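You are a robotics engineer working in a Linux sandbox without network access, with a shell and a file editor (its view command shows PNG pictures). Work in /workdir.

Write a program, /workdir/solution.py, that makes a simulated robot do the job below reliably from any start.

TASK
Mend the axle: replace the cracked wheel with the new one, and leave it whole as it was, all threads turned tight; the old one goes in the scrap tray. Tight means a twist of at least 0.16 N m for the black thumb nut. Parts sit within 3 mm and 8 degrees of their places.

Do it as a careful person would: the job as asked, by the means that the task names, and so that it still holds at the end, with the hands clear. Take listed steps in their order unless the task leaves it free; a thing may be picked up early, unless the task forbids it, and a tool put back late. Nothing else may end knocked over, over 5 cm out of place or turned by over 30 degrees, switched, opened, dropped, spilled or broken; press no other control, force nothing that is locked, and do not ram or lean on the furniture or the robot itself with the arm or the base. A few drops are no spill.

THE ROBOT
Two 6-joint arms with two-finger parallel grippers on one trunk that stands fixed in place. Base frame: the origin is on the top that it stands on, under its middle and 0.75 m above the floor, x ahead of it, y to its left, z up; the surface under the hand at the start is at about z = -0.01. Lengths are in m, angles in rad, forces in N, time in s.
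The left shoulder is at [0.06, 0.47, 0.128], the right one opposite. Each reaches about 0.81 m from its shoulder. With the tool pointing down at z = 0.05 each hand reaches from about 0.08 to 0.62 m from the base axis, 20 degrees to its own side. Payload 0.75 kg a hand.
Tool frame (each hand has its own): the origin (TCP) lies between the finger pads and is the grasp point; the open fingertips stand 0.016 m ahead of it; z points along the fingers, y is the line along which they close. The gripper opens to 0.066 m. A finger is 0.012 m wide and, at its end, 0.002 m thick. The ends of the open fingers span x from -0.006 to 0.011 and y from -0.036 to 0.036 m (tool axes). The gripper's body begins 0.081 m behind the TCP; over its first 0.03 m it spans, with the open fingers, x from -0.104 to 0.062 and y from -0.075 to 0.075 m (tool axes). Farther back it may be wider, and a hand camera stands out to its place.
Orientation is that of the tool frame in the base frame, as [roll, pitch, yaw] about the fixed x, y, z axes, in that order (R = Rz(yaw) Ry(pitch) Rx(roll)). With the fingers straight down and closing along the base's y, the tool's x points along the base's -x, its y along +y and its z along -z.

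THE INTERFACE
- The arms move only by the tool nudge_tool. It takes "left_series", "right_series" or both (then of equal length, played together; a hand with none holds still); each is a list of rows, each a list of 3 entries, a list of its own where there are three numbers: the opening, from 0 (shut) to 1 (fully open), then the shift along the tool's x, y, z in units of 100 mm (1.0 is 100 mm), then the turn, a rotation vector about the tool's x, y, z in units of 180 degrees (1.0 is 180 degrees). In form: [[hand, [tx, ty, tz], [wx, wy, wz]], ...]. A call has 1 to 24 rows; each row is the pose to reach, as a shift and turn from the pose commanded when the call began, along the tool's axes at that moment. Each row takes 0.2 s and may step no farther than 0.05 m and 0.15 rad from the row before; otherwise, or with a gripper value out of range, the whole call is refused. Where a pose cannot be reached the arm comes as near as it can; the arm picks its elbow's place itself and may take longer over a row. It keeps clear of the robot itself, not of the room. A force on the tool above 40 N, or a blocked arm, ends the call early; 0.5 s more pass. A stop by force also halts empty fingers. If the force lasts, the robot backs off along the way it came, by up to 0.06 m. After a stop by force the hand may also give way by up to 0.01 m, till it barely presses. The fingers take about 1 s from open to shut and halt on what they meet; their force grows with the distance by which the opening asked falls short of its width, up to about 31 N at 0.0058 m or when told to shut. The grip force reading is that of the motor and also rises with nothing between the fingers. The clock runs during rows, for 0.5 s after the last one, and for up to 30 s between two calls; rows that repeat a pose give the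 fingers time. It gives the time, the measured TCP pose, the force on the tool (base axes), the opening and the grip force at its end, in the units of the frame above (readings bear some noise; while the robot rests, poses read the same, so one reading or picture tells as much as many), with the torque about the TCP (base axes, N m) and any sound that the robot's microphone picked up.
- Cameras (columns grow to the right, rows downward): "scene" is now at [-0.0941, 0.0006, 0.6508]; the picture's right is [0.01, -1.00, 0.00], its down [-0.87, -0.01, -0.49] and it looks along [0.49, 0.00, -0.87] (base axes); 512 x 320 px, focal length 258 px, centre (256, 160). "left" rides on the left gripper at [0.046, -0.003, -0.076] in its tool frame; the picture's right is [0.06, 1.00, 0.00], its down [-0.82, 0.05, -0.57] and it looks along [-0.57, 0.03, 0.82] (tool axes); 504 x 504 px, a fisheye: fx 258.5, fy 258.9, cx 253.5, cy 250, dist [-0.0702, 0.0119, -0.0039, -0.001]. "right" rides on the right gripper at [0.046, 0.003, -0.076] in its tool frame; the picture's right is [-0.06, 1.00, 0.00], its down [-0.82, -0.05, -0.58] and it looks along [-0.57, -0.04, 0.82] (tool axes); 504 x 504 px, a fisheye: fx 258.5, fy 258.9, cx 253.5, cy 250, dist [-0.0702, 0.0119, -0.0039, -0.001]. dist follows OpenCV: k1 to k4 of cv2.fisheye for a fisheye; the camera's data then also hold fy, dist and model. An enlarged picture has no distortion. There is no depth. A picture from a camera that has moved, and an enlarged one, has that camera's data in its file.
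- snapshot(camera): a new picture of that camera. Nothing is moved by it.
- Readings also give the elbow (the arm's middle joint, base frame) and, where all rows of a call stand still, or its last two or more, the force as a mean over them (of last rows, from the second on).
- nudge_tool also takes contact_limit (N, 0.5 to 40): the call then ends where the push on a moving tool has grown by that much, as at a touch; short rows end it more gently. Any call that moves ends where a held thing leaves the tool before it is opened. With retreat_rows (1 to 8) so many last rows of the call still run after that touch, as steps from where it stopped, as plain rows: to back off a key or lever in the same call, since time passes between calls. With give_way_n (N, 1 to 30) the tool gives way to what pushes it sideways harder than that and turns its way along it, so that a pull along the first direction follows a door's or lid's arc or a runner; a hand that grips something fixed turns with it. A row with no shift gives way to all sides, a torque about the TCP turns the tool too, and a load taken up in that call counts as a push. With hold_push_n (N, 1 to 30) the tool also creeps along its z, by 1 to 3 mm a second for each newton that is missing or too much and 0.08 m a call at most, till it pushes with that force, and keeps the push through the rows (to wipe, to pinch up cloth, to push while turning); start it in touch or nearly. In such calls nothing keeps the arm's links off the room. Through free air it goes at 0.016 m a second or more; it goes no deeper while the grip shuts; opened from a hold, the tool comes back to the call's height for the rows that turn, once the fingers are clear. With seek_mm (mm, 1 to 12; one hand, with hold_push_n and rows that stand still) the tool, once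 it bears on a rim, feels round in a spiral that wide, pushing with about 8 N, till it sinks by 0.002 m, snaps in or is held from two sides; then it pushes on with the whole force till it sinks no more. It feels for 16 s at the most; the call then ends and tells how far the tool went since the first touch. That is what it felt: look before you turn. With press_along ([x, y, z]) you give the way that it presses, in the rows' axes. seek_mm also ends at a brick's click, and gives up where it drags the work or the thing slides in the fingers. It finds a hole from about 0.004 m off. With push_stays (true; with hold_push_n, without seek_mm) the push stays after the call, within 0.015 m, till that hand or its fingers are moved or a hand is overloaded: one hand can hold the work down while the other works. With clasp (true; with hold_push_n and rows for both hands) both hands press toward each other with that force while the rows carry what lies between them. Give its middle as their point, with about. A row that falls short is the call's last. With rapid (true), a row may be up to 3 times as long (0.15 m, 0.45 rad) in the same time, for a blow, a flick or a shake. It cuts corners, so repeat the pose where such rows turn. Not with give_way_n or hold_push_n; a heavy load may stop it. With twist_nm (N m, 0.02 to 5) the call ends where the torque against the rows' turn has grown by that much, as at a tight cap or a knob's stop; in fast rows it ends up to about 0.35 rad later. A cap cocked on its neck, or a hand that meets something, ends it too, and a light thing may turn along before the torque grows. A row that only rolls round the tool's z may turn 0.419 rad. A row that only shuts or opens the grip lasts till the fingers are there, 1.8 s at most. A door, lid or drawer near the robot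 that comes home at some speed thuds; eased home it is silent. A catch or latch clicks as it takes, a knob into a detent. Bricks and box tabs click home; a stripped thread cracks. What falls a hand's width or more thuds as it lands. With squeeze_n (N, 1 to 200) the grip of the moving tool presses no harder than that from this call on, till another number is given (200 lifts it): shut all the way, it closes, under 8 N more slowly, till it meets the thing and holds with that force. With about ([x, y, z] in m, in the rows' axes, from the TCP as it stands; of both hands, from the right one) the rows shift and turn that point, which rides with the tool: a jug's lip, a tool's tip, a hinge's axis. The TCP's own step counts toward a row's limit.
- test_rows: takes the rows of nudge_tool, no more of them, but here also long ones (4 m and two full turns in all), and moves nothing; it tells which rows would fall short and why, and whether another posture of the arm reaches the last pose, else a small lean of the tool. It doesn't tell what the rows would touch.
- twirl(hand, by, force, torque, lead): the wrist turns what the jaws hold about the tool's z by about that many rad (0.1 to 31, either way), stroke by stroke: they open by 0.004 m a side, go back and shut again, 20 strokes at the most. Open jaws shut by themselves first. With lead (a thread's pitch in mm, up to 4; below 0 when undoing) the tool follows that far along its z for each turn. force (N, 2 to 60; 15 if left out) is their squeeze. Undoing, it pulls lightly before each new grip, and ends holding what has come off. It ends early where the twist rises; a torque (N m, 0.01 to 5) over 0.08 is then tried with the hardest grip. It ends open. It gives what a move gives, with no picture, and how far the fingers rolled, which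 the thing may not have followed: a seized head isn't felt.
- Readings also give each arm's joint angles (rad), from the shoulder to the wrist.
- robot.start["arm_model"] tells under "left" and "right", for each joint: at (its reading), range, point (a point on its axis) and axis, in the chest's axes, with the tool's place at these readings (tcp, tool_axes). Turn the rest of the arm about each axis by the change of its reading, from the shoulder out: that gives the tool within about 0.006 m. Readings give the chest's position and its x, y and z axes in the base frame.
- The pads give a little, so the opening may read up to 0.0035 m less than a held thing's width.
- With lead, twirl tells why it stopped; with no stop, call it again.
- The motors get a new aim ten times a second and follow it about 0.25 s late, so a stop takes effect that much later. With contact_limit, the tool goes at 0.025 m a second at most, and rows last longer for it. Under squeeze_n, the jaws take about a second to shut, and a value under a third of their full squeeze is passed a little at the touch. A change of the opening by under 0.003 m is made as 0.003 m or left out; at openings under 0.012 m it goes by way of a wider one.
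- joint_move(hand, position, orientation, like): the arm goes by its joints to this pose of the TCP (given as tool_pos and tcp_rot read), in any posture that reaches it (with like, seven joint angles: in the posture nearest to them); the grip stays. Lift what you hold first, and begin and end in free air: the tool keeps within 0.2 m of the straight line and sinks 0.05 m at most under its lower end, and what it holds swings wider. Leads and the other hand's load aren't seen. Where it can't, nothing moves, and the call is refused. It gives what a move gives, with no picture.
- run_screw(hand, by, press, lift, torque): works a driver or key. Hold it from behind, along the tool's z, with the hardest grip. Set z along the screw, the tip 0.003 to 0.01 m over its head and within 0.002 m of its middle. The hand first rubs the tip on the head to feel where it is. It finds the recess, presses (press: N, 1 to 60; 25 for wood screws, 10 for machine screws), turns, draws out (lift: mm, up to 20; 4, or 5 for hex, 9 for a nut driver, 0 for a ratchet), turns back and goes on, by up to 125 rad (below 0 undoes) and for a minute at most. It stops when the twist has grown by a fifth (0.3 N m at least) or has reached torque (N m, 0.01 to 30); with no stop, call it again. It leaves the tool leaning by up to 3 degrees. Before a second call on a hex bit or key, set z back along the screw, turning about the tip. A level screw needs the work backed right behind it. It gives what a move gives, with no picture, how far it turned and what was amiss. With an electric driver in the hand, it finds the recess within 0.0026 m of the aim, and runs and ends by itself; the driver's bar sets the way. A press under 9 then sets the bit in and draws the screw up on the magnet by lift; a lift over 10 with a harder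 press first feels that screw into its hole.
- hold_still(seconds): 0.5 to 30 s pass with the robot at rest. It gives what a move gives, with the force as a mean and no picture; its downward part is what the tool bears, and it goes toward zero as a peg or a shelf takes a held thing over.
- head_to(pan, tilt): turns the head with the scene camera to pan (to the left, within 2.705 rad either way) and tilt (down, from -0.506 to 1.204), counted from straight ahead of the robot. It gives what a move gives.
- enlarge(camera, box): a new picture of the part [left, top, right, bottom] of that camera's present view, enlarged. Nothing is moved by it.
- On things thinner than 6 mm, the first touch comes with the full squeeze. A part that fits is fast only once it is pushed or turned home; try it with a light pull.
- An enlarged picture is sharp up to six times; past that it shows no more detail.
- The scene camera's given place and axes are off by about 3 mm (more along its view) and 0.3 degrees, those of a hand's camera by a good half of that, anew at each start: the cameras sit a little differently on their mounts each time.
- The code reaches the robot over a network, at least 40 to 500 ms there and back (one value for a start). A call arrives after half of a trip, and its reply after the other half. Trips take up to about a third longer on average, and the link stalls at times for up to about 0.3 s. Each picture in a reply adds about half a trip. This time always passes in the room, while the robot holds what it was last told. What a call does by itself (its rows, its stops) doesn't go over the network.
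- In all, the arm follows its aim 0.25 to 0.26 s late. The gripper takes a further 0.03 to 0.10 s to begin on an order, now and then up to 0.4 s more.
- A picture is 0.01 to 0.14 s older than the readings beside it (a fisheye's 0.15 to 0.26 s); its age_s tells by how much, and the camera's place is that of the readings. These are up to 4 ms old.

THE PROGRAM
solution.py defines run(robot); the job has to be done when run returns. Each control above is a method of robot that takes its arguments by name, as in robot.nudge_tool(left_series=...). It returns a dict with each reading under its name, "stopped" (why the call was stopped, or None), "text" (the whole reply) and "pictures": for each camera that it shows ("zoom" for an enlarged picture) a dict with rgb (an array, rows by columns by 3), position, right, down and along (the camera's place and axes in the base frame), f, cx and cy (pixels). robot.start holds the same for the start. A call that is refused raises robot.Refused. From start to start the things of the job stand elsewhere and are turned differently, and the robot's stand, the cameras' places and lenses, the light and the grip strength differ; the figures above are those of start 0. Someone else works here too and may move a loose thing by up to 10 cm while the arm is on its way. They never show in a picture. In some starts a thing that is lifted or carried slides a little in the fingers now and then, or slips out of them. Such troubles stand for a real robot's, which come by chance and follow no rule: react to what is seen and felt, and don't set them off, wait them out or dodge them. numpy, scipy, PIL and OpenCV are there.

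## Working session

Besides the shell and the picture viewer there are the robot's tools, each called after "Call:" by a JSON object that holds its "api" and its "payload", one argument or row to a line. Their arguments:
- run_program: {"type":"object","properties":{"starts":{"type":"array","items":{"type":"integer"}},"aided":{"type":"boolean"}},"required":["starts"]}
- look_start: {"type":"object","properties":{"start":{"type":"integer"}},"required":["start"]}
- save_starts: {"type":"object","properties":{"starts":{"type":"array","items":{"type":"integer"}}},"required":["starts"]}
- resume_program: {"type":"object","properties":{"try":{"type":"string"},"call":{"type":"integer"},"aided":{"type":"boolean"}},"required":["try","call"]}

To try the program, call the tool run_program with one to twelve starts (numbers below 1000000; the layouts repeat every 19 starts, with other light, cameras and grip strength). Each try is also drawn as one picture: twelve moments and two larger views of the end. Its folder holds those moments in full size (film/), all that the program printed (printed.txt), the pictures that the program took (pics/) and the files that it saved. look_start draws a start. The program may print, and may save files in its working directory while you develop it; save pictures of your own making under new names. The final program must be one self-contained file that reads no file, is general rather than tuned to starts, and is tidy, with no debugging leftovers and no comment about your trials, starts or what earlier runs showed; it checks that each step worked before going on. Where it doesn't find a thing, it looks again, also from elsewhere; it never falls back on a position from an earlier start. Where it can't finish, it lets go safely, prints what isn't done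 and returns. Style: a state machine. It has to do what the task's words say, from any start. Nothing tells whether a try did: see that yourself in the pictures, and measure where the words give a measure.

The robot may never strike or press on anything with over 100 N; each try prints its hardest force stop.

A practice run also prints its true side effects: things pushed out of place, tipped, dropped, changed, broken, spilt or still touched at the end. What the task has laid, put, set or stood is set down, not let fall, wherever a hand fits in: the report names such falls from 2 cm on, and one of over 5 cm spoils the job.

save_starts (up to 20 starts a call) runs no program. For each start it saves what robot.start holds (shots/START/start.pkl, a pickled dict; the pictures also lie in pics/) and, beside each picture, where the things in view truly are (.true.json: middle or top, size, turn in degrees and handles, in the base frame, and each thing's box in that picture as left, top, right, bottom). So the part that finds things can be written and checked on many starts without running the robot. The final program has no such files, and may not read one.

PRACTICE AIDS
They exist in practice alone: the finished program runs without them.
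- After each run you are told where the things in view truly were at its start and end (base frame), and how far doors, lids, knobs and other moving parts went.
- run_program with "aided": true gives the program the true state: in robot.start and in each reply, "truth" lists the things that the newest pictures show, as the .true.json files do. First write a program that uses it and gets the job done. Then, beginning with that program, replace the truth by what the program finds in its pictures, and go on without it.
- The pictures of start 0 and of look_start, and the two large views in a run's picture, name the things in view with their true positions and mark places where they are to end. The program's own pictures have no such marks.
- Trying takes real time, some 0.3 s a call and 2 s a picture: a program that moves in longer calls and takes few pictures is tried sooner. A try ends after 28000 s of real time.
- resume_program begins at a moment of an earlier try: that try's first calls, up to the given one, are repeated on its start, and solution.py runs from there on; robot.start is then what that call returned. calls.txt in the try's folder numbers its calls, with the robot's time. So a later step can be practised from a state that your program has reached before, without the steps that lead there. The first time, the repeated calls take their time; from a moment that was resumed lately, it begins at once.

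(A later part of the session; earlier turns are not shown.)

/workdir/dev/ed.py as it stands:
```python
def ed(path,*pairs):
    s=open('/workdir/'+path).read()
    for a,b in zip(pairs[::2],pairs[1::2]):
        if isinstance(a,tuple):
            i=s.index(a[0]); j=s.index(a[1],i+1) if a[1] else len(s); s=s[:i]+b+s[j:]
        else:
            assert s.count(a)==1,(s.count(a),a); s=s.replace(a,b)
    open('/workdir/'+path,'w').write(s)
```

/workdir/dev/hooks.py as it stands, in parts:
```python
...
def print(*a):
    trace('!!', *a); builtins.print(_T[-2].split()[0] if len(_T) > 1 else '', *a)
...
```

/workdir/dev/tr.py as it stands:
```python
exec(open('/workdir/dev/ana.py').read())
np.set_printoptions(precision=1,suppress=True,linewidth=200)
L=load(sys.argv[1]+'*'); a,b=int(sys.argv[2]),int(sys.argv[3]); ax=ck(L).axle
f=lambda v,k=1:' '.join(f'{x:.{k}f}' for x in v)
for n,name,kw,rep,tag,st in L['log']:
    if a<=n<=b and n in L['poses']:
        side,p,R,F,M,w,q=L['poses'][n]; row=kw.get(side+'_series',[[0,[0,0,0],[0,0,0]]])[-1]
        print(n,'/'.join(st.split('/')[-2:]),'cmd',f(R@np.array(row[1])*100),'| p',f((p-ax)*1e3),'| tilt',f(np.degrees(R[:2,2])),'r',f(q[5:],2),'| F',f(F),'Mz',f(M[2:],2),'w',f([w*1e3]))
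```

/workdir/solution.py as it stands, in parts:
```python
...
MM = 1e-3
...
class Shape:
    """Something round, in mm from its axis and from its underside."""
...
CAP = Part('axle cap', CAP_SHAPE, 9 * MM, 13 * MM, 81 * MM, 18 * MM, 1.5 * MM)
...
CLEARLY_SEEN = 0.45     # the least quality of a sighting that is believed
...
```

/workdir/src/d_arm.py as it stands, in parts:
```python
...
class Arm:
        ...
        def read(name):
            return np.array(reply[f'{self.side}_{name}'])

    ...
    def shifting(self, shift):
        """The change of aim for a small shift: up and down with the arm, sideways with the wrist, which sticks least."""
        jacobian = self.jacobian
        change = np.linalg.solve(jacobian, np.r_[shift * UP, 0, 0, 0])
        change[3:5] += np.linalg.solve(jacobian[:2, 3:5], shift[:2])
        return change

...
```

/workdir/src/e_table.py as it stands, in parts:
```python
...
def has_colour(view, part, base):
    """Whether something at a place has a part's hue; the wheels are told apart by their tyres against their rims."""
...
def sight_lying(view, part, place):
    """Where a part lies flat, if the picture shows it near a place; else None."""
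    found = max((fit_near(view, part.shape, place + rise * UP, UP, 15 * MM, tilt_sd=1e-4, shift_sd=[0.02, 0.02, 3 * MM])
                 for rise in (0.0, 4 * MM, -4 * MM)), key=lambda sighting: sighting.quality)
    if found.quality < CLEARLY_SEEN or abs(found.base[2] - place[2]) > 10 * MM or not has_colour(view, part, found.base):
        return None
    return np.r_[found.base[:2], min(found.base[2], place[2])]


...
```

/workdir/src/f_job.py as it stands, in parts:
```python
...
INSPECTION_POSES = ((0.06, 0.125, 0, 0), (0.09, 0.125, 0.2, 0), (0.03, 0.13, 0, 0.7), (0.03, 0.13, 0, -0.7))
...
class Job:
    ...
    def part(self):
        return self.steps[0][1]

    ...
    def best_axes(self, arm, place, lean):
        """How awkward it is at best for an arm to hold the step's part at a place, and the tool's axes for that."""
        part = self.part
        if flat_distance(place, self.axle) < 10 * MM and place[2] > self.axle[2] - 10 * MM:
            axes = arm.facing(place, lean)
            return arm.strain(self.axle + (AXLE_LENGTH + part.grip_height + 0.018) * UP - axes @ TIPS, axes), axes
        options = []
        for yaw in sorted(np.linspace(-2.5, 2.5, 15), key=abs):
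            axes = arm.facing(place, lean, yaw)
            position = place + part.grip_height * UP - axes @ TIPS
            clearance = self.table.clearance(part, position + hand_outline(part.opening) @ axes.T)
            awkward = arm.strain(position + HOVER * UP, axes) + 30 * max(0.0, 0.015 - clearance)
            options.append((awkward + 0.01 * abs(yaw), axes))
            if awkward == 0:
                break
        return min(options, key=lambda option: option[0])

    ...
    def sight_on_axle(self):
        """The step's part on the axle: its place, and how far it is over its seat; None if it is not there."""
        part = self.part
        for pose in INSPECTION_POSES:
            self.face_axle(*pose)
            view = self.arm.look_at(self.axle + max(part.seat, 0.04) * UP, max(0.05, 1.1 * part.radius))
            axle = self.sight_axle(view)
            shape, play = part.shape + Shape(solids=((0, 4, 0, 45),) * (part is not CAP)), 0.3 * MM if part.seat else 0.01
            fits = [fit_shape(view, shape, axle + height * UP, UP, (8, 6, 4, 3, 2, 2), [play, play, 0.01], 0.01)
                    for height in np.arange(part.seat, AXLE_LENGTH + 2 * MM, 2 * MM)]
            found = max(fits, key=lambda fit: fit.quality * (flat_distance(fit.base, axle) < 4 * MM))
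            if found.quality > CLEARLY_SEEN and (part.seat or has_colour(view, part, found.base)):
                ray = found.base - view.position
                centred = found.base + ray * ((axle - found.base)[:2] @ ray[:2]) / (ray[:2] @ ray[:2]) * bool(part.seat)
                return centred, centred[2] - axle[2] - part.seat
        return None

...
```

```bash
cd /workdir && cat src/*.py > /tmp/final.py && awk 'length>120{print FILENAME": "FNR": "length}' src/*.py; python - <<'E'
import ast,re,collections
src=open('/tmp/final.py').read()
t=ast.parse(src)
words=collections.Counter(re.findall(r'[A-Za-z_]\w*',src))
for n in ast.walk(t):
    if isinstance(n,(ast.FunctionDef,ast.ClassDef)) and words[n.name]<2 and words[n.name.upper()]<1: print('unused def',n.name)
    if isinstance(n,ast.Name) and isinstance(n.ctx,ast.Store) and words[n.id]<2: print('unused name',n.id,n.lineno)
    if isinstance(n,ast.Attribute) and isinstance(n.ctx,ast.Store) and words[n.attr]<2: print('unused attr',n.attr)
for f in ast.walk(t):
    if isinstance(f,ast.FunctionDef):
        loads={n.id for n in ast.walk(f) if isinstance(n,ast.Name) and isinstance(n.ctx,ast.Load)}
        stores={n.id for n in ast.walk(f) if isinstance(n,ast.Name) and isinstance(n.ctx,ast.Store)}|{a.arg for a in f.args.args}
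        u=stores-loads-{'_','self'}
        if u: print(f.name,u)
print(re.findall(r'.*\n\n\n\n+.*',src))
E
grep -n "# ------" -B3 /tmp/final.py | head -50; grep -h "!!" runs/035_*/trace.txt | cut -c1-200; python dev/tr.py 035_start132 388 420 | cut -c1-200 | head -50
```

```text
src/d_arm.py: 192: 121
src/e_table.py: 29: 121
src/f_job.py: 234: 122
unused def __add__
[]
57-    """A step did not work out."""
58-
59-
60:# ---------------------------------------------------------------------------------------------
--
138-               (-60, 68, 75, 0, -54), (-104, 68, 75, 0, -75))
139-
140-
141:# ---------------------------------------------------------------------------------------------
--
458-        return max(found, key=lambda entry: entry[2])
459-
460-
461:# ---------------------------------------------------------------------------------------------
--
812-    return place
813-
814-
815:# ---------------------------------------------------------------------------------------------
--
943-        return [(cost[i], spots[i]) for i in np.argsort(cost) if usable[i]]
944-
945-
946:# ---------------------------------------------------------------------------------------------
!! PICK_UP: the fingers closed to 0 mm instead of 18 mm
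!! END 796 1245.5 steps left 0
!! END 749 1336.8 steps left 0
!! PICK_UP: the fingers closed to 0 mm instead of 42 mm
!! END 758 1137.5 steps left 0
!! END 691 1010.2 steps left 0
!! END 722 1237.8 steps left 0
!! END 774 1120.1 steps left 0
!! END 724 1087.2 steps left 0
!! END 695 1024.4 steps left 0
!! END 716 1190.4 steps left 0
!! END 683 1087.6 steps left 0
388 inspect/set_opening cmd 0.0 0.0 0.0 | p -0.4 -2.2 64.3 | tilt -0.8 0.8 r 0.01 | F -1.0 1.0 -3.0 Mz 0.05 w 65.9
389 travel/move cmd 0.2 -0.4 59.0 | p -0.1 -2.7 123.0 | tilt -0.8 0.8 r 0.01 | F -1.6 0.2 -5.1 Mz 0.03 w 65.9
390 travel/move cmd -15.9 61.5 -3.1 | p -15.6 55.5 126.1 | tilt -0.1 -0.2 r 0.01 | F 2.7 -7.2 1.7 Mz -0.02 w 65.9
392 travel/move cmd -24.0 266.0 157.5 | p 127.0 281.0 282.4 | tilt 0.3 -0.0 r 0.01 | F -5.2 2.2 -5.0 Mz 0.08 w 65.9
393 travel/move cmd 27.9 -123.7 -153.5 | p 175.5 -373.7 128.2 | tilt 0.6 -0.2 r -0.00 | F 0.8 1.5 3.6 Mz 0.04 w 65.9
394 travel/move cmd -1.4 -6.5 -117.7 | p 175.9 -374.2 12.0 | tilt 0.6 0.1 r -0.00 | F 0.8 0.6 2.5 Mz 0.00 w 65.9
395 search/set_opening cmd 0.0 0.0 0.0 | p 175.9 -374.2 12.0 | tilt 0.6 0.1 r -0.00 | F 1.3 1.3 2.3 Mz 0.03 w 65.9
397 grip_part/set_opening cmd 0.0 0.0 0.0 | p 175.8 -374.4 11.7 | tilt 0.4 0.4 r -0.00 | F 0.8 1.0 1.9 Mz -0.07 w 58.0
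398 settle/move cmd -2.0 0.7 -28.9 | p 175.5 -373.6 -17.7 | tilt 0.7 0.2 r 0.00 | F 2.4 1.2 2.1 Mz 0.01 w 58.0
399 settle/move cmd -0.8 -1.2 -17.4 | p 175.6 -372.7 -34.8 | tilt 0.7 0.2 r 0.00 | F 2.1 0.4 1.8 Mz 0.02 w 58.0
400 settle/correct cmd -1.5 -1.2 -0.0 | p 173.6 -373.3 -36.2 | tilt 0.4 0.1 r 0.00 | F 1.2 0.3 1.4 Mz -0.08 w 58.0
401 lower/correct cmd 0.1 -0.7 -2.0 | p 173.6 -373.9 -37.5 | tilt 0.6 -0.0 r -0.00 | F 0.2 0.9 3.0 Mz -0.05 w 58.0
402 lower/correct cmd 0.1 -0.3 -2.0 | p 173.1 -374.2 -39.0 | tilt 0.6 -0.1 r -0.00 | F 0.7 0.1 3.0 Mz -0.06 w 58.0
403 lower/correct cmd 0.4 -0.1 -2.0 | p 173.2 -374.5 -40.9 | tilt 0.6 -0.0 r -0.00 | F -0.4 0.3 5.2 Mz -0.03 w 58.0
404 grip/set_opening cmd 0.0 0.0 0.0 | p 170.0 -365.7 -41.0 | tilt 0.6 0.1 r 0.01 | F -3.0 4.3 6.6 Mz -0.01 w 0.0
405 let_go/relax cmd 0.1 10.4 5.5 | p 170.0 -365.8 -40.9 | tilt 0.5 0.0 r 0.01 | F -0.4 0.1 0.4 Mz 0.04 w 0.0
406 let_go/set_opening cmd 0.0 0.0 0.0 | p 171.3 -369.6 -40.7 | tilt 0.4 -0.2 r 0.01 | F 0.4 -3.4 0.6 Mz 0.05 w 58.0
407 recover/move cmd 4.6 2.3 55.5 | p 171.3 -369.0 9.5 | tilt 0.2 -0.3 r 0.01 | F -0.3 0.2 -4.3 Mz -0.08 w 58.5
408 travel/move cmd 2.2 6.6 116.6 | p 170.0 -369.2 124.3 | tilt 0.2 -0.3 r 0.01 | F 0.0 -1.0 -3.6 Mz -0.08 w 58.5
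409 travel/move cmd -93.7 69.9 146.3 | p 105.7 -279.6 279.0 | tilt -0.3 -0.1 r -0.01 | F -3.5 -2.5 -5.4 Mz -0.02 w 58.5
410 inspect/set_opening cmd 0.0 0.0 0.0 | p 127.1 281.0 282.3 | tilt 0.2 0.1 r 0.01 | F -4.3 2.3 -5.4 Mz 0.10 w 65.9
411 travel/move cmd -265.8 -76.5 -152.1 | p -14.8 57.5 125.2 | tilt -0.2 -0.4 r 0.01 | F -2.4 7.3 -3.0 Mz 0.02 w 65.9
413 travel/move cmd -9.1 33.6 -2.2 | p -24.7 86.7 126.7 | tilt 3.1 -11.2 r 0.00 | F 2.0 -5.7 2.2 Mz 0.01 w 65.9
415 travel/move cmd 52.7 -31.3 -14.5 | p -9.9 30.3 130.5 | tilt -0.0 0.3 r 0.71 | F -2.3 7.4 -2.5 Mz -0.09 w 65.9
417 travel/move cmd -1.1 -0.9 -0.1 | p -8.9 28.1 130.5 | tilt -0.0 -0.1 r -0.69 | F -1.9 6.1 -2.2 Mz 0.08 w 65.9
419 travel/move cmd -227.6 181.2 158.4 | p 127.7 283.2 284.1 | tilt 0.5 -0.3 r 0.00 | F -3.0 1.9 -4.9 Mz -0.11 w 65.9
420 travel/move cmd 27.1 -126.7 -153.1 | p 175.1 -372.9 126.1 | tilt 0.4 0.0 r -0.00 | F 1.0 1.0 3.0 Mz 0.02 w 58.5
```

```bash
cd /workdir && python - <<'E'
exec(open('dev/ed.py').read())
ed('src/d_arm.py', '"""The change of aim for a small shift: up and down with the arm, sideways with the wrist, which sticks least."""',
   '"""The change of aim for a small shift: up and down by the arm, sideways by the wrist, which sticks least."""')
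ed('src/e_table.py', '''    if found.quality < CLEARLY_SEEN or abs(found.base[2] - place[2]) > 10 * MM or not has_colour(view, part, found.base):
        return None
''','''    plausible = found.quality >= CLEARLY_SEEN and abs(found.base[2] - place[2]) <= 10 * MM
    if not (plausible and has_colour(view, part, found.base)):
        return None
''')
ed('src/f_job.py', '''        part = self.part
        for pose in INSPECTION_POSES:
''','''        part = self.part
        shape = part.shape if part is CAP else part.shape + Shape(solids=((0, 4, 0, 45),))  # the axle hides some of it
        play = 0.3 * MM if part.seat else 0.01
        for pose in INSPECTION_POSES:
''', '''            shape, play = part.shape + Shape(solids=((0, 4, 0, 45),) * (part is not CAP)), 0.3 * MM if part.seat else 0.01
''','')
E
cat src/*.py > solution.py; awk 'length>120{print FILENAME": "FNR": "length}' solution.py; python -c "import solution" && wc -l solution.py; grep -n "open(\|pickle\|truth\|print(" solution.py; cp solution.py dev/final_v1.py
```

```text
1504 solution.py
1015:            print(f'{state.name}: {trouble}')
1492:        print('Not done:', ', '.join(f'{way} the {part.name}' for way, part in self.steps))
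```

Call:
{"api": "run_program", "payload": {
  "starts": [17711,74706,8371,33532,15555,65037,99840,59015,61998,85505,49856,27619]
}}

```text
start 17711: the program ran to its end; ended at 1249 s after 804 calls; force stops 0; side effects: none; picture: runs/036_start17711/film.png
truly, at the start (base frame, m): new wheel middle [0.329, 0.234, 0.021], turned -119.0 degrees; red dust shield middle [0.218, 0.042, 0.106], turned -84.0 degrees; black thumb nut middle [0.218, 0.042, 0.128], turned -84.0 degrees; blue axle cap middle [0.218, 0.042, 0.148], turned -84.0 degrees; cracked wheel middle [0.218, 0.042, 0.081], turned -84.0 degrees; scrap tray top [0.375, -0.242, 0.004], turned -116.0 degrees; scrap tray middle [0.375, -0.242, 0.016], turned -116.0 degrees; wheel leaflet middle [0.595, 0.079, 0.132], turned -84.0 degrees
truly, at the end (base frame, m): new wheel middle [0.218, 0.043, 0.081], turned -146.0 degrees; red dust shield middle [0.218, 0.042, 0.106], turned -44.0 degrees; steel spacer middle [0.218, 0.042, 0.116], turned -93.0 degrees; black thumb nut middle [0.218, 0.042, 0.128], turned 66.0 degrees; blue axle cap middle [0.218, 0.042, 0.148], turned -91.0 degrees; cracked wheel middle [0.374, -0.243, 0.025], turned -122.0 degrees; scrap tray top [0.375, -0.242, 0.004], turned -116.0 degrees; scrap tray middle [0.375, -0.242, 0.016], turned -116.0 degrees; wheel leaflet middle [0.595, 0.079, 0.132], turned -84.0 degrees

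start 74706: the program ran to its end; ended at 1126 s after 763 calls; force stops 0; side effects: none; picture: runs/036_start74706/film.png
truly, at the start (base frame, m): new wheel middle [0.143, 0.235, 0.017], turned -79.0 degrees; red dust shield middle [0.286, -0.01, 0.102], turned -90.0 degrees; black thumb nut middle [0.286, -0.01, 0.124], turned -90.0 degrees; blue axle cap middle [0.286, -0.01, 0.144], turned -90.0 degrees; cracked wheel middle [0.286, -0.01, 0.077], turned -90.0 degrees; scrap tray top [0.396, -0.284, 0.0], turned -84.0 degrees; scrap tray middle [0.396, -0.284, 0.012], turned -84.0 degrees; wheel leaflet middle [0.666, 0.023, 0.128], turned -89.0 degrees
truly, at the end (base frame, m): new wheel middle [0.286, -0.01, 0.077], turned 49.0 degrees; red dust shield middle [0.286, -0.01, 0.102], turned -89.0 degrees; steel spacer middle [0.286, -0.01, 0.112], turned -87.0 degrees; black thumb nut middle [0.286, -0.01, 0.124], turned 62.0 degrees; blue axle cap middle [0.286, -0.01, 0.144], turned -94.0 degrees; cracked wheel middle [0.392, -0.286, 0.021], turned -124.0 degrees; scrap tray top [0.396, -0.284, 0.0], turned -84.0 degrees; scrap tray middle [0.396, -0.284, 0.012], turned -84.0 degrees

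start 8371: the program ran to its end; ended at 1046 s after 720 calls; force stops 0; side effects: none; picture: runs/036_start8371/film.png
truly, at the start (base frame, m): new wheel middle [0.277, 0.224, 0.018], turned 41.0 degrees; red dust shield middle [0.275, -0.011, 0.104], turned -98.0 degrees; black thumb nut middle [0.275, -0.011, 0.126], turned -98.0 degrees; blue axle cap middle [0.275, -0.011, 0.146], turned -98.0 degrees; cracked wheel middle [0.275, -0.011, 0.078], turned -98.0 degrees; scrap tray top [0.198, -0.279, 0.001], turned -58.0 degrees; scrap tray middle [0.198, -0.279, 0.013], turned -58.0 degrees; wheel leaflet middle [0.623, -0.071, 0.13], turned -93.0 degrees
truly, at the end (base frame, m): new wheel middle [0.276, -0.011, 0.078], turned 24.0 degrees; red dust shield middle [0.275, -0.01, 0.104], turned -99.0 degrees; steel spacer middle [0.276, -0.011, 0.113], turned -91.0 degrees; black thumb nut middle [0.275, -0.011, 0.126], turned 50.0 degrees; blue axle cap middle [0.275, -0.011, 0.146], turned -93.0 degrees; cracked wheel middle [0.196, -0.276, 0.022], turned -109.0 degrees; scrap tray top [0.198, -0.279, 0.001], turned -58.0 degrees; scrap tray middle [0.198, -0.279, 0.013], turned -58.0 degrees; wheel leaflet middle [0.623, -0.071, 0.13], turned -93.0 degrees

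start 33532: the program ran to its end; ended at 1020 s after 709 calls; force stops 0; side effects: none; picture: runs/036_start33532/film.png
truly, at the start (base frame, m): new wheel middle [0.304, 0.234, 0.02], turned -6.0 degrees; red dust shield middle [0.297, -0.033, 0.105], turned -87.0 degrees; black thumb nut middle [0.297, -0.033, 0.127], turned -87.0 degrees; blue axle cap middle [0.297, -0.033, 0.147], turned -87.0 degrees; cracked wheel middle [0.297, -0.033, 0.08], turned -87.0 degrees; scrap tray top [0.315, -0.326, 0.003], turned -116.0 degrees; scrap tray middle [0.315, -0.326, 0.015], turned -116.0 degrees; wheel leaflet middle [0.633, -0.13, 0.131], turned -95.0 degrees
truly, at the end (base frame, m): new wheel middle [0.298, -0.033, 0.08], turned -27.0 degrees; red dust shield middle [0.297, -0.033, 0.105], turned -84.0 degrees; steel spacer middle [0.297, -0.033, 0.115], turned -95.0 degrees; black thumb nut middle [0.297, -0.033, 0.127], turned 60.0 degrees; blue axle cap middle [0.297, -0.033, 0.147], turned -94.0 degrees; cracked wheel middle [0.312, -0.329, 0.024], turned -120.0 degrees; scrap tray top [0.315, -0.326, 0.003], turned -116.0 degrees; scrap tray middle [0.315, -0.326, 0.015], turned -116.0 degrees; wheel leaflet middle [0.633, -0.13, 0.131], turned -95.0 degrees

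start 15555: the program ran to its end; ended at 1161 s after 738 calls; force stops 0; side effects: none; picture: runs/036_start15555/film.png
truly, at the start (base frame, m): new wheel middle [0.255, 0.277, 0.011], turned -38.0 degrees; red dust shield middle [0.28, -0.003, 0.097], turned -92.0 degrees; black thumb nut middle [0.28, -0.003, 0.119], turned -92.0 degrees; blue axle cap middle [0.28, -0.003, 0.139], turned -92.0 degrees; cracked wheel middle [0.28, -0.003, 0.071], turned -92.0 degrees; scrap tray top [0.297, -0.301, -0.006], turned -70.0 degrees; scrap tray middle [0.297, -0.301, 0.006], turned -70.0 degrees; wheel leaflet middle [0.618, 0.074, 0.123], turned -78.0 degrees
truly, at the end (base frame, m): new wheel middle [0.28, -0.003, 0.071], turned -58.0 degrees; red dust shield middle [0.28, -0.003, 0.097], turned -90.0 degrees; steel spacer middle [0.281, -0.003, 0.106], turned -87.0 degrees; black thumb nut middle [0.28, -0.003, 0.119], turned 62.0 degrees; blue axle cap middle [0.28, -0.003, 0.139], turned -92.0 degrees; cracked wheel middle [0.294, -0.301, 0.015], turned -122.0 degrees; scrap tray top [0.297, -0.301, -0.006], turned -70.0 degrees; scrap tray middle [0.297, -0.301, 0.006], turned -70.0 degrees; wheel leaflet middle [0.618, 0.074, 0.123], turned -78.0 degrees

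start 65037: the program ran to its end; ended at 1093 s after 755 calls; force stops 0; side effects: none; picture: runs/036_start65037/film.png
truly, at the start (base frame, m): new wheel middle [0.363, 0.14, 0.013], turned 133.0 degrees; red dust shield middle [0.267, -0.027, 0.098], turned -98.0 degrees; black thumb nut middle [0.267, -0.027, 0.12], turned -98.0 degrees; blue axle cap middle [0.267, -0.027, 0.14], turned -98.0 degrees; cracked wheel middle [0.267, -0.027, 0.073], turned -98.0 degrees; scrap tray top [0.234, -0.217, -0.004], turned -116.0 degrees; scrap tray middle [0.234, -0.217, 0.008], turned -116.0 degrees; wheel leaflet middle [0.631, 0.058, 0.124], turned -89.0 degrees
truly, at the end (base frame, m): new wheel middle [0.267, -0.027, 0.073], turned 114.0 degrees; red dust shield middle [0.266, -0.026, 0.098], turned -98.0 degrees; steel spacer middle [0.266, -0.026, 0.108], turned -91.0 degrees; black thumb nut middle [0.267, -0.027, 0.12], turned 37.0 degrees; blue axle cap middle [0.267, -0.027, 0.14], turned -93.0 degrees; cracked wheel middle [0.236, -0.216, 0.017], turned -109.0 degrees; scrap tray top [0.234, -0.217, -0.004], turned -116.0 degrees; scrap tray middle [0.234, -0.217, 0.008], turned -116.0 degrees
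PICK_UP: the fingers closed to 0 mm instead of 42 mm

start 99840: the program ran to its end; ended at 1051 s after 677 calls; force stops 0; side effects: none; picture: runs/036_start99840/film.png
truly, at the start (base frame, m): new wheel middle [0.291, 0.218, 0.016], turned 79.0 degrees; red dust shield middle [0.213, 0.035, 0.101], turned -90.0 degrees; black thumb nut middle [0.213, 0.035, 0.123], turned -90.0 degrees; blue axle cap middle [0.213, 0.035, 0.144], turned -90.0 degrees; cracked wheel middle [0.213, 0.035, 0.076], turned -90.0 degrees; scrap tray top [0.285, -0.142, -0.001], turned -75.0 degrees; scrap tray middle [0.285, -0.142, 0.011], turned -75.0 degrees; wheel leaflet middle [0.592, 0.119, 0.128], turned -90.0 degrees
truly, at the end (base frame, m): new wheel middle [0.213, 0.035, 0.076], turned 57.0 degrees; red dust shield middle [0.213, 0.035, 0.101], turned -88.0 degrees; steel spacer middle [0.213, 0.034, 0.111], turned -94.0 degrees; black thumb nut middle [0.213, 0.035, 0.123], turned 67.0 degrees; blue axle cap middle [0.213, 0.035, 0.144], turned -93.0 degrees; cracked wheel middle [0.284, -0.143, 0.02], turned -109.0 degrees; scrap tray top [0.285, -0.142, -0.001], turned -75.0 degrees; scrap tray middle [0.285, -0.142, 0.011], turned -75.0 degrees; wheel leaflet middle [0.592, 0.119, 0.128], turned -90.0 degrees

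start 59015: the program ran to its end; ended at 1081 s after 708 calls; force stops 0; side effects: none; picture: runs/036_start59015/film.png
truly, at the start (base frame, m): new wheel middle [0.122, 0.295, 0.016], turned 64.0 degrees; red dust shield middle [0.189, 0.013, 0.101], turned -78.0 degrees; black thumb nut middle [0.189, 0.013, 0.123], turned -78.0 degrees; blue axle cap middle [0.189, 0.013, 0.144], turned -78.0 degrees; cracked wheel middle [0.189, 0.013, 0.076], turned -78.0 degrees; scrap tray top [0.195, -0.204, -0.001], turned -100.0 degrees; wheel leaflet middle [0.55, 0.034, 0.128], turned -73.0 degrees; scrap tray middle [0.195, -0.204, 0.011], turned -100.0 degrees
truly, at the end (base frame, m): new wheel middle [0.189, 0.014, 0.076], turned -87.0 degrees; red dust shield middle [0.189, 0.013, 0.101], turned -77.0 degrees; steel spacer middle [0.188, 0.014, 0.111], turned -83.0 degrees; black thumb nut middle [0.189, 0.013, 0.123], turned 80.0 degrees; blue axle cap middle [0.189, 0.013, 0.144], turned -86.0 degrees; cracked wheel middle [0.193, -0.2, 0.02], turned -89.0 degrees; scrap tray top [0.195, -0.204, -0.001], turned -100.0 degrees; scrap tray middle [0.195, -0.204, 0.011], turned -100.0 degrees; wheel leaflet middle [0.55, 0.034, 0.128], turned -73.0 degrees

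start 61998: the program ran to its end; ended at 1093 s after 737 calls; force stops 0; side effects: none; picture: runs/036_start61998/film.png
truly, at the start (base frame, m): new wheel middle [0.181, 0.257, 0.013], turned 64.0 degrees; red dust shield middle [0.248, -0.025, 0.098], turned -78.0 degrees; black thumb nut middle [0.248, -0.025, 0.12], turned -78.0 degrees; blue axle cap middle [0.248, -0.025, 0.14], turned -78.0 degrees; cracked wheel middle [0.248, -0.025, 0.073], turned -78.0 degrees; scrap tray top [0.254, -0.242, -0.004], turned -100.0 degrees; scrap tray middle [0.254, -0.242, 0.008], turned -100.0 degrees; wheel leaflet middle [0.609, -0.004, 0.124], turned -73.0 degrees
truly, at the end (base frame, m): new wheel middle [0.248, -0.024, 0.073], turned 179.0 degrees; red dust shield middle [0.248, -0.024, 0.098], turned -77.0 degrees; steel spacer middle [0.248, -0.025, 0.108], turned -88.0 degrees; black thumb nut middle [0.248, -0.025, 0.12], turned 77.0 degrees; blue axle cap middle [0.248, -0.025, 0.14], turned -80.0 degrees; cracked wheel middle [0.25, -0.241, 0.017], turned -95.0 degrees; scrap tray top [0.254, -0.242, -0.004], turned -100.0 degrees; scrap tray middle [0.254, -0.242, 0.008], turned -100.0 degrees

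start 85505: the program ran to its end; ended at 1132 s after 715 calls; force stops 0; side effects: none; picture: runs/036_start85505/film.png
truly, at the start (base frame, m): new wheel middle [0.365, 0.075, 0.02], turned -80.0 degrees; red dust shield middle [0.274, -0.076, 0.105], turned -92.0 degrees; steel spacer middle [0.274, -0.076, 0.115], turned -92.0 degrees; black thumb nut middle [0.274, -0.076, 0.127], turned -92.0 degrees; blue axle cap middle [0.274, -0.076, 0.148], turned -92.0 degrees; cracked wheel middle [0.274, -0.076, 0.08], turned -92.0 degrees; scrap tray top [0.32, -0.361, 0.003], turned -106.0 degrees; scrap tray middle [0.32, -0.361, 0.015], turned -106.0 degrees; wheel leaflet middle [0.619, -0.137, 0.132], turned -99.0 degrees
truly, at the end (base frame, m): new wheel middle [0.274, -0.076, 0.08], turned -96.0 degrees; red dust shield middle [0.274, -0.076, 0.105], turned -95.0 degrees; steel spacer middle [0.274, -0.076, 0.115], turned -95.0 degrees; black thumb nut middle [0.274, -0.076, 0.127], turned 57.0 degrees; blue axle cap middle [0.274, -0.076, 0.148], turned -96.0 degrees; cracked wheel middle [0.318, -0.361, 0.024], turned -131.0 degrees; scrap tray top [0.32, -0.361, 0.003], turned -106.0 degrees; scrap tray middle [0.32, -0.361, 0.015], turned -106.0 degrees; wheel leaflet middle [0.619, -0.137, 0.132], turned -99.0 degrees

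start 49856: the program ran to its end; ended at 1048 s after 705 calls; force stops 0; side effects: none; picture: runs/036_start49856/film.png
truly, at the start (base frame, m): new wheel middle [0.363, 0.14, 0.021], turned 133.0 degrees; red dust shield middle [0.267, -0.027, 0.106], turned -98.0 degrees; black thumb nut middle [0.267, -0.027, 0.128], turned -98.0 degrees; blue axle cap middle [0.267, -0.027, 0.148], turned -98.0 degrees; cracked wheel middle [0.267, -0.027, 0.081], turned -98.0 degrees; scrap tray top [0.234, -0.217, 0.004], turned -116.0 degrees; scrap tray middle [0.234, -0.217, 0.016], turned -116.0 degrees; wheel leaflet middle [0.631, 0.058, 0.132], turned -89.0 degrees
truly, at the end (base frame, m): new wheel middle [0.267, -0.027, 0.081], turned 114.0 degrees; red dust shield middle [0.267, -0.026, 0.106], turned -99.0 degrees; steel spacer middle [0.267, -0.026, 0.116], turned -92.0 degrees; black thumb nut middle [0.267, -0.027, 0.128], turned 49.0 degrees; blue axle cap middle [0.267, -0.027, 0.148], turned -94.0 degrees; cracked wheel middle [0.233, -0.219, 0.025], turned -108.0 degrees; scrap tray top [0.234, -0.217, 0.004], turned -116.0 degrees; scrap tray middle [0.234, -0.217, 0.016], turned -116.0 degrees
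PUT_ON: the right hand has lost its hold
RECOVER: stopped in row 1 (right hand): the held thing left the tool; the commanded pose is now the measured one

start 27619: the program ran to its end; ended at 1076 s after 728 calls; force stops 0; side effects: none; picture: runs/036_start27619/film.png
truly, at the start (base frame, m): new wheel middle [0.239, 0.171, 0.02], turned 85.0 degrees; red dust shield middle [0.199, -0.007, 0.106], turned -82.0 degrees; black thumb nut middle [0.199, -0.007, 0.128], turned -82.0 degrees; blue axle cap middle [0.199, -0.007, 0.148], turned -82.0 degrees; cracked wheel middle [0.199, -0.007, 0.08], turned -82.0 degrees; scrap tray top [0.242, -0.203, 0.003], turned -97.0 degrees; scrap tray middle [0.242, -0.203, 0.015], turned -97.0 degrees; wheel leaflet middle [0.541, 0.102, 0.132], turned -87.0 degrees
truly, at the end (base frame, m): new wheel middle [0.199, -0.007, 0.08], turned 70.0 degrees; red dust shield middle [0.199, -0.008, 0.106], turned -94.0 degrees; steel spacer middle [0.199, -0.007, 0.115], turned -85.0 degrees; black thumb nut middle [0.199, -0.007, 0.128], turned 59.0 degrees; blue axle cap middle [0.199, -0.007, 0.148], turned -84.0 degrees; cracked wheel middle [0.241, -0.203, 0.024], turned -100.0 degrees; scrap tray top [0.242, -0.203, 0.003], turned -97.0 degrees; scrap tray middle [0.242, -0.203, 0.015], turned -97.0 degrees; wheel leaflet middle [0.541, 0.102, 0.132], turned -87.0 degrees
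SET_ASIDE: the left hand has lost its hold
```

View /workdir/runs/036_start49856/film.png

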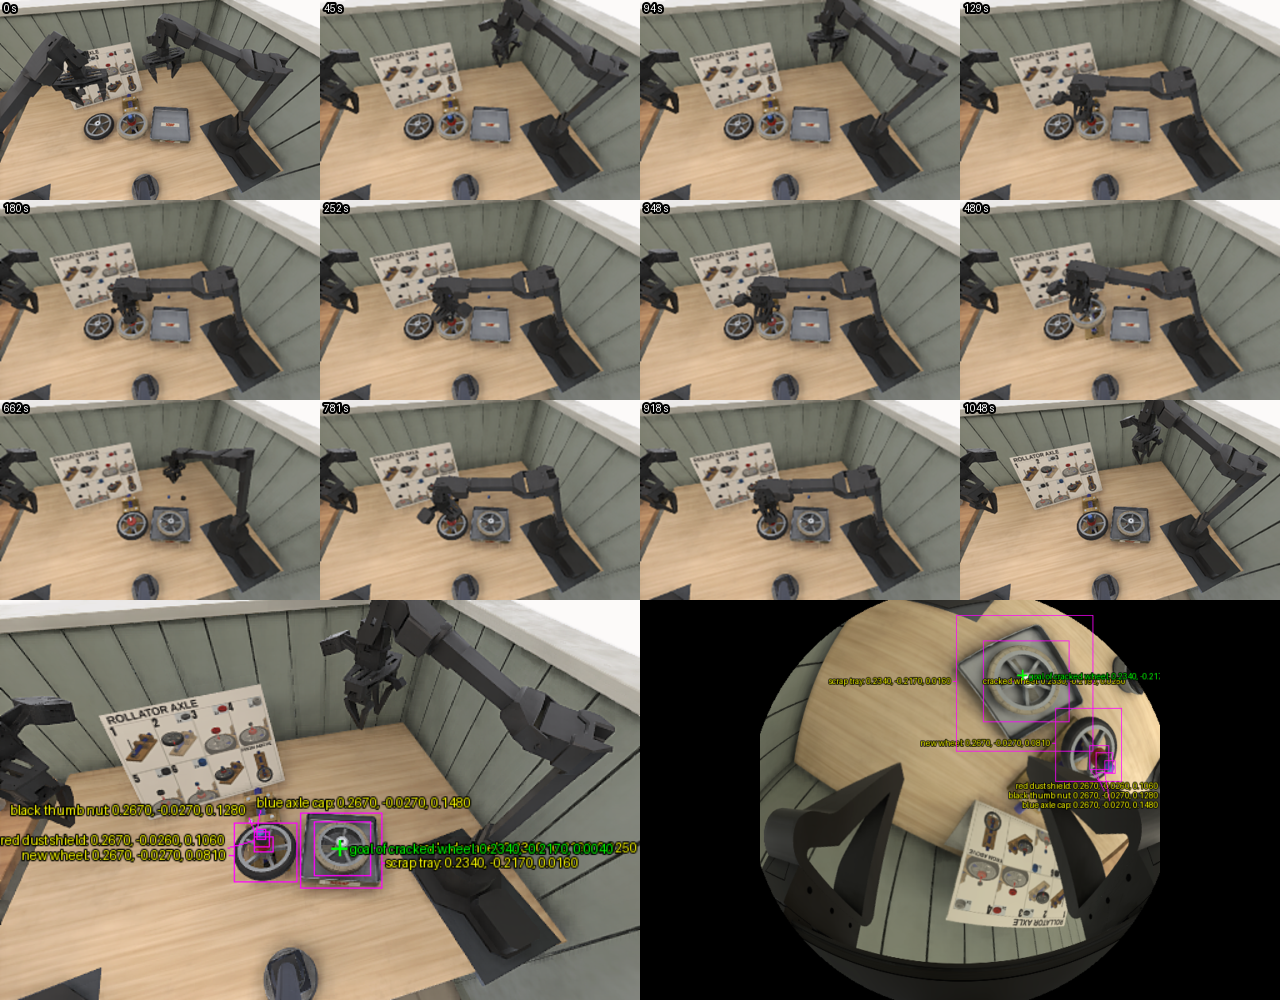

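```bash
cd /workdir && ls runs/036_start49856 runs/036_start49856/film; ls runs/036_start49856/pics | head -8; head -5 runs/036_start49856/calls.txt | cut -c1-250; grep -n -i "left the\|stopped\|heard\|thud" runs/036_*/calls.txt | cut -c1-220 | head -40
```

```text
runs/036_start49856:
calls.txt
film
film.png
pics
printed.txt
solution.py

runs/036_start49856/film:
00_0s.png
01_45s.png
02_94s.png
03_129s.png
04_180s.png
05_252s.png
06_348s.png
07_480s.png
08_662s.png
09_781s.png
10_918s.png
11_1048s.png
000_left.json
000_left.png
000_right.json
000_right.png
000_scene.json
000_scene.png
001_left.json
001_left.png
1 0.1 s snapshot
2 0.4 s snapshot
3 3.5 s nudge_tool
4 5.9 s nudge_tool
5 7.0 s nudge_tool
```

```bash
cd /workdir && for r in 49856 27619 99840; do echo == $r; cat runs/036_start$r/printed.txt | cut -c1-200; grep -v nudge runs/036_start$r/calls.txt | awk '$1>95{printf "%s:%s%s ", $1, int($2), substr($4,1,1)}'; echo; ls runs/036_start$r/pics | grep png | tail -n +28 | tr '\n' ' ' | sed 's/.png//g' | cut -c1-1200; echo; done
```

```text
== 49856
PUT_ON: the right hand has lost its hold
RECOVER: stopped in row 1 (right hand): the held thing left the tool; the commanded pose is now the measured one
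101:162e 105:169e 169:300e 174:314e 194:334e 198:341e 213:361e 216:368e 235:387e 239:396e 254:415e 258:424e 278:443e 282:452e 302:479s 305:484s 328:507s 334:519s 342:530s 345:535s 350:540e 408:591e 413:602e 423:614e 426:622e 430:625e 447:641e 451:650e 461:662e 464:669e 466:671e 493:696e 497:705e 509:718e 512:725e 517:729e 548:762e 632:962e 636:970e 649:985e 652:991e 655:993e 677:1014e 702:1041e 
097_zoom 101_zoom 122_zoom 127_zoom 201_zoom 207_zoom 228_zoom 232_zoom 248_zoom 252_zoom 272_zoom 276_zoom 292_zoom 296_zoom 317_zoom 321_zoom 343_right 346_right 370_right 376_left 384_left 388_left 393_zoom 452_zoom 458_zoom 468_zoom 471_zoom 475_zoom 493_zoom 497_zoom 508_zoom 511_zoom 513_zoom 540_zoom 545_zoom 557_zoom 560_zoom 565_zoom 597_zoom 685_zoom 690_zoom 703_zoom 706_zoom 709_zoom 731_zoom 757_zoom 

== 27619
SET_ASIDE: the left hand has lost its hold
96:159e 161:287e 165:301e 184:319e 188:327e 202:345e 206:351e 227:371e 231:377e 253:407e 265:430e 267:431e 269:435e 271:439e 274:446s 276:451s 278:453s 281:457s 283:462s 285:464s 286:464s 291:475e 295:480e 319:515s 322:521s 345:543s 351:554s 360:564s 363:569s 369:574e 421:617e 425:625e 435:636e 439:643e 445:647e 480:683e 484:690e 495:702e 499:709e 504:712e 543:750e 547:759e 557:770e 560:777e 564:780e 593:810e 667:1003e 671:1011e 683:1024e 686:1031e 689:1033e 704:1047e 725:1069e 
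087_zoom 091_zoom 112_zoom 117_zoom 192_zoom 196_zoom 217_zoom 221_zoom 236_zoom 240_zoom 262_zoom 267_zoom 290_zoom 303_zoom 305_zoom 307_zoom 310_zoom 313_right 315_right 317_right 320_left 322_left 325_left 326_scene 331_zoom 335_zoom 360_right 364_right 387_right 394_left 403_left 406_left 412_zoom 466_zoom 470_zoom 480_zoom 485_zoom 491_zoom 527_zoom 531_zoom 542_zoom 546_zoom 551_zoom 591_zoom 596_zoom 606_zoom 609_zoom 613_zoom 643_zoom 721_zoom 725_zoom 737_zoom 740_zoom 743_zoom 759_zoom 780_zoom 

== 99840
97:164e 163:300e 166:308e 185:327e 189:336e 203:355e 206:362e 227:384e 231:392e 244:410e 248:418e 268:438e 272:445e 292:478s 295:483s 316:504s 322:516s 331:528s 334:533s 338:537e 393:586e 397:595e 408:608e 411:614e 417:619e 455:665e 459:673e 468:684e 471:691e 473:693e 501:720e 505:729e 515:741e 518:749e 520:750e 545:779e 624:984e 628:991e 637:1002e 640:1007e 642:1009e 659:1026e 674:1044e 
088_zoom 091_zoom 114_zoom 118_zoom 195_zoom 198_zoom 219_zoom 223_zoom 238_zoom 241_zoom 264_zoom 268_zoom 282_zoom 286_zoom 307_zoom 311_zoom 333_right 336_right 358_right 364_left 373_left 377_left 381_zoom 438_zoom 442_zoom 453_zoom 456_zoom 463_zoom 502_zoom 506_zoom 515_zoom 519_zoom 521_zoom 549_zoom 554_zoom 564_zoom 567_zoom 569_zoom 595_zoom 678_zoom 682_zoom 691_zoom 695_zoom 697_zoom 714_zoom 729_zoom 
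```

```bash
cd /workdir && cat > dev/mont.py <<'E'
import sys,cv2,numpy as np,glob
ims=[]
for spec in sys.argv[1:]:
    run,names=spec.split(':')
    for n in names.split(','):
        f=sorted(glob.glob(f'runs/{run}/pics/{n}_*.png'))[0]
        im=cv2.resize(cv2.imread(f),(200,200)); cv2.putText(im,f'{run[9:]}:{n}',(2,14),0,0.45,(0,255,255),1); ims.append(im)
while len(ims)%6: ims.append(np.zeros((200,200,3),np.uint8))
cv2.imwrite('view/a.png',np.vstack([np.hstack(ims[i:i+6]) for i in range(0,len(ims),6)]))
E
python dev/mont.py 036_start49856:376,384,388,393,452,458,468,471,475,493,497,508 036_start27619:262,267,290,303,331,335
```

```text
(no output)
```

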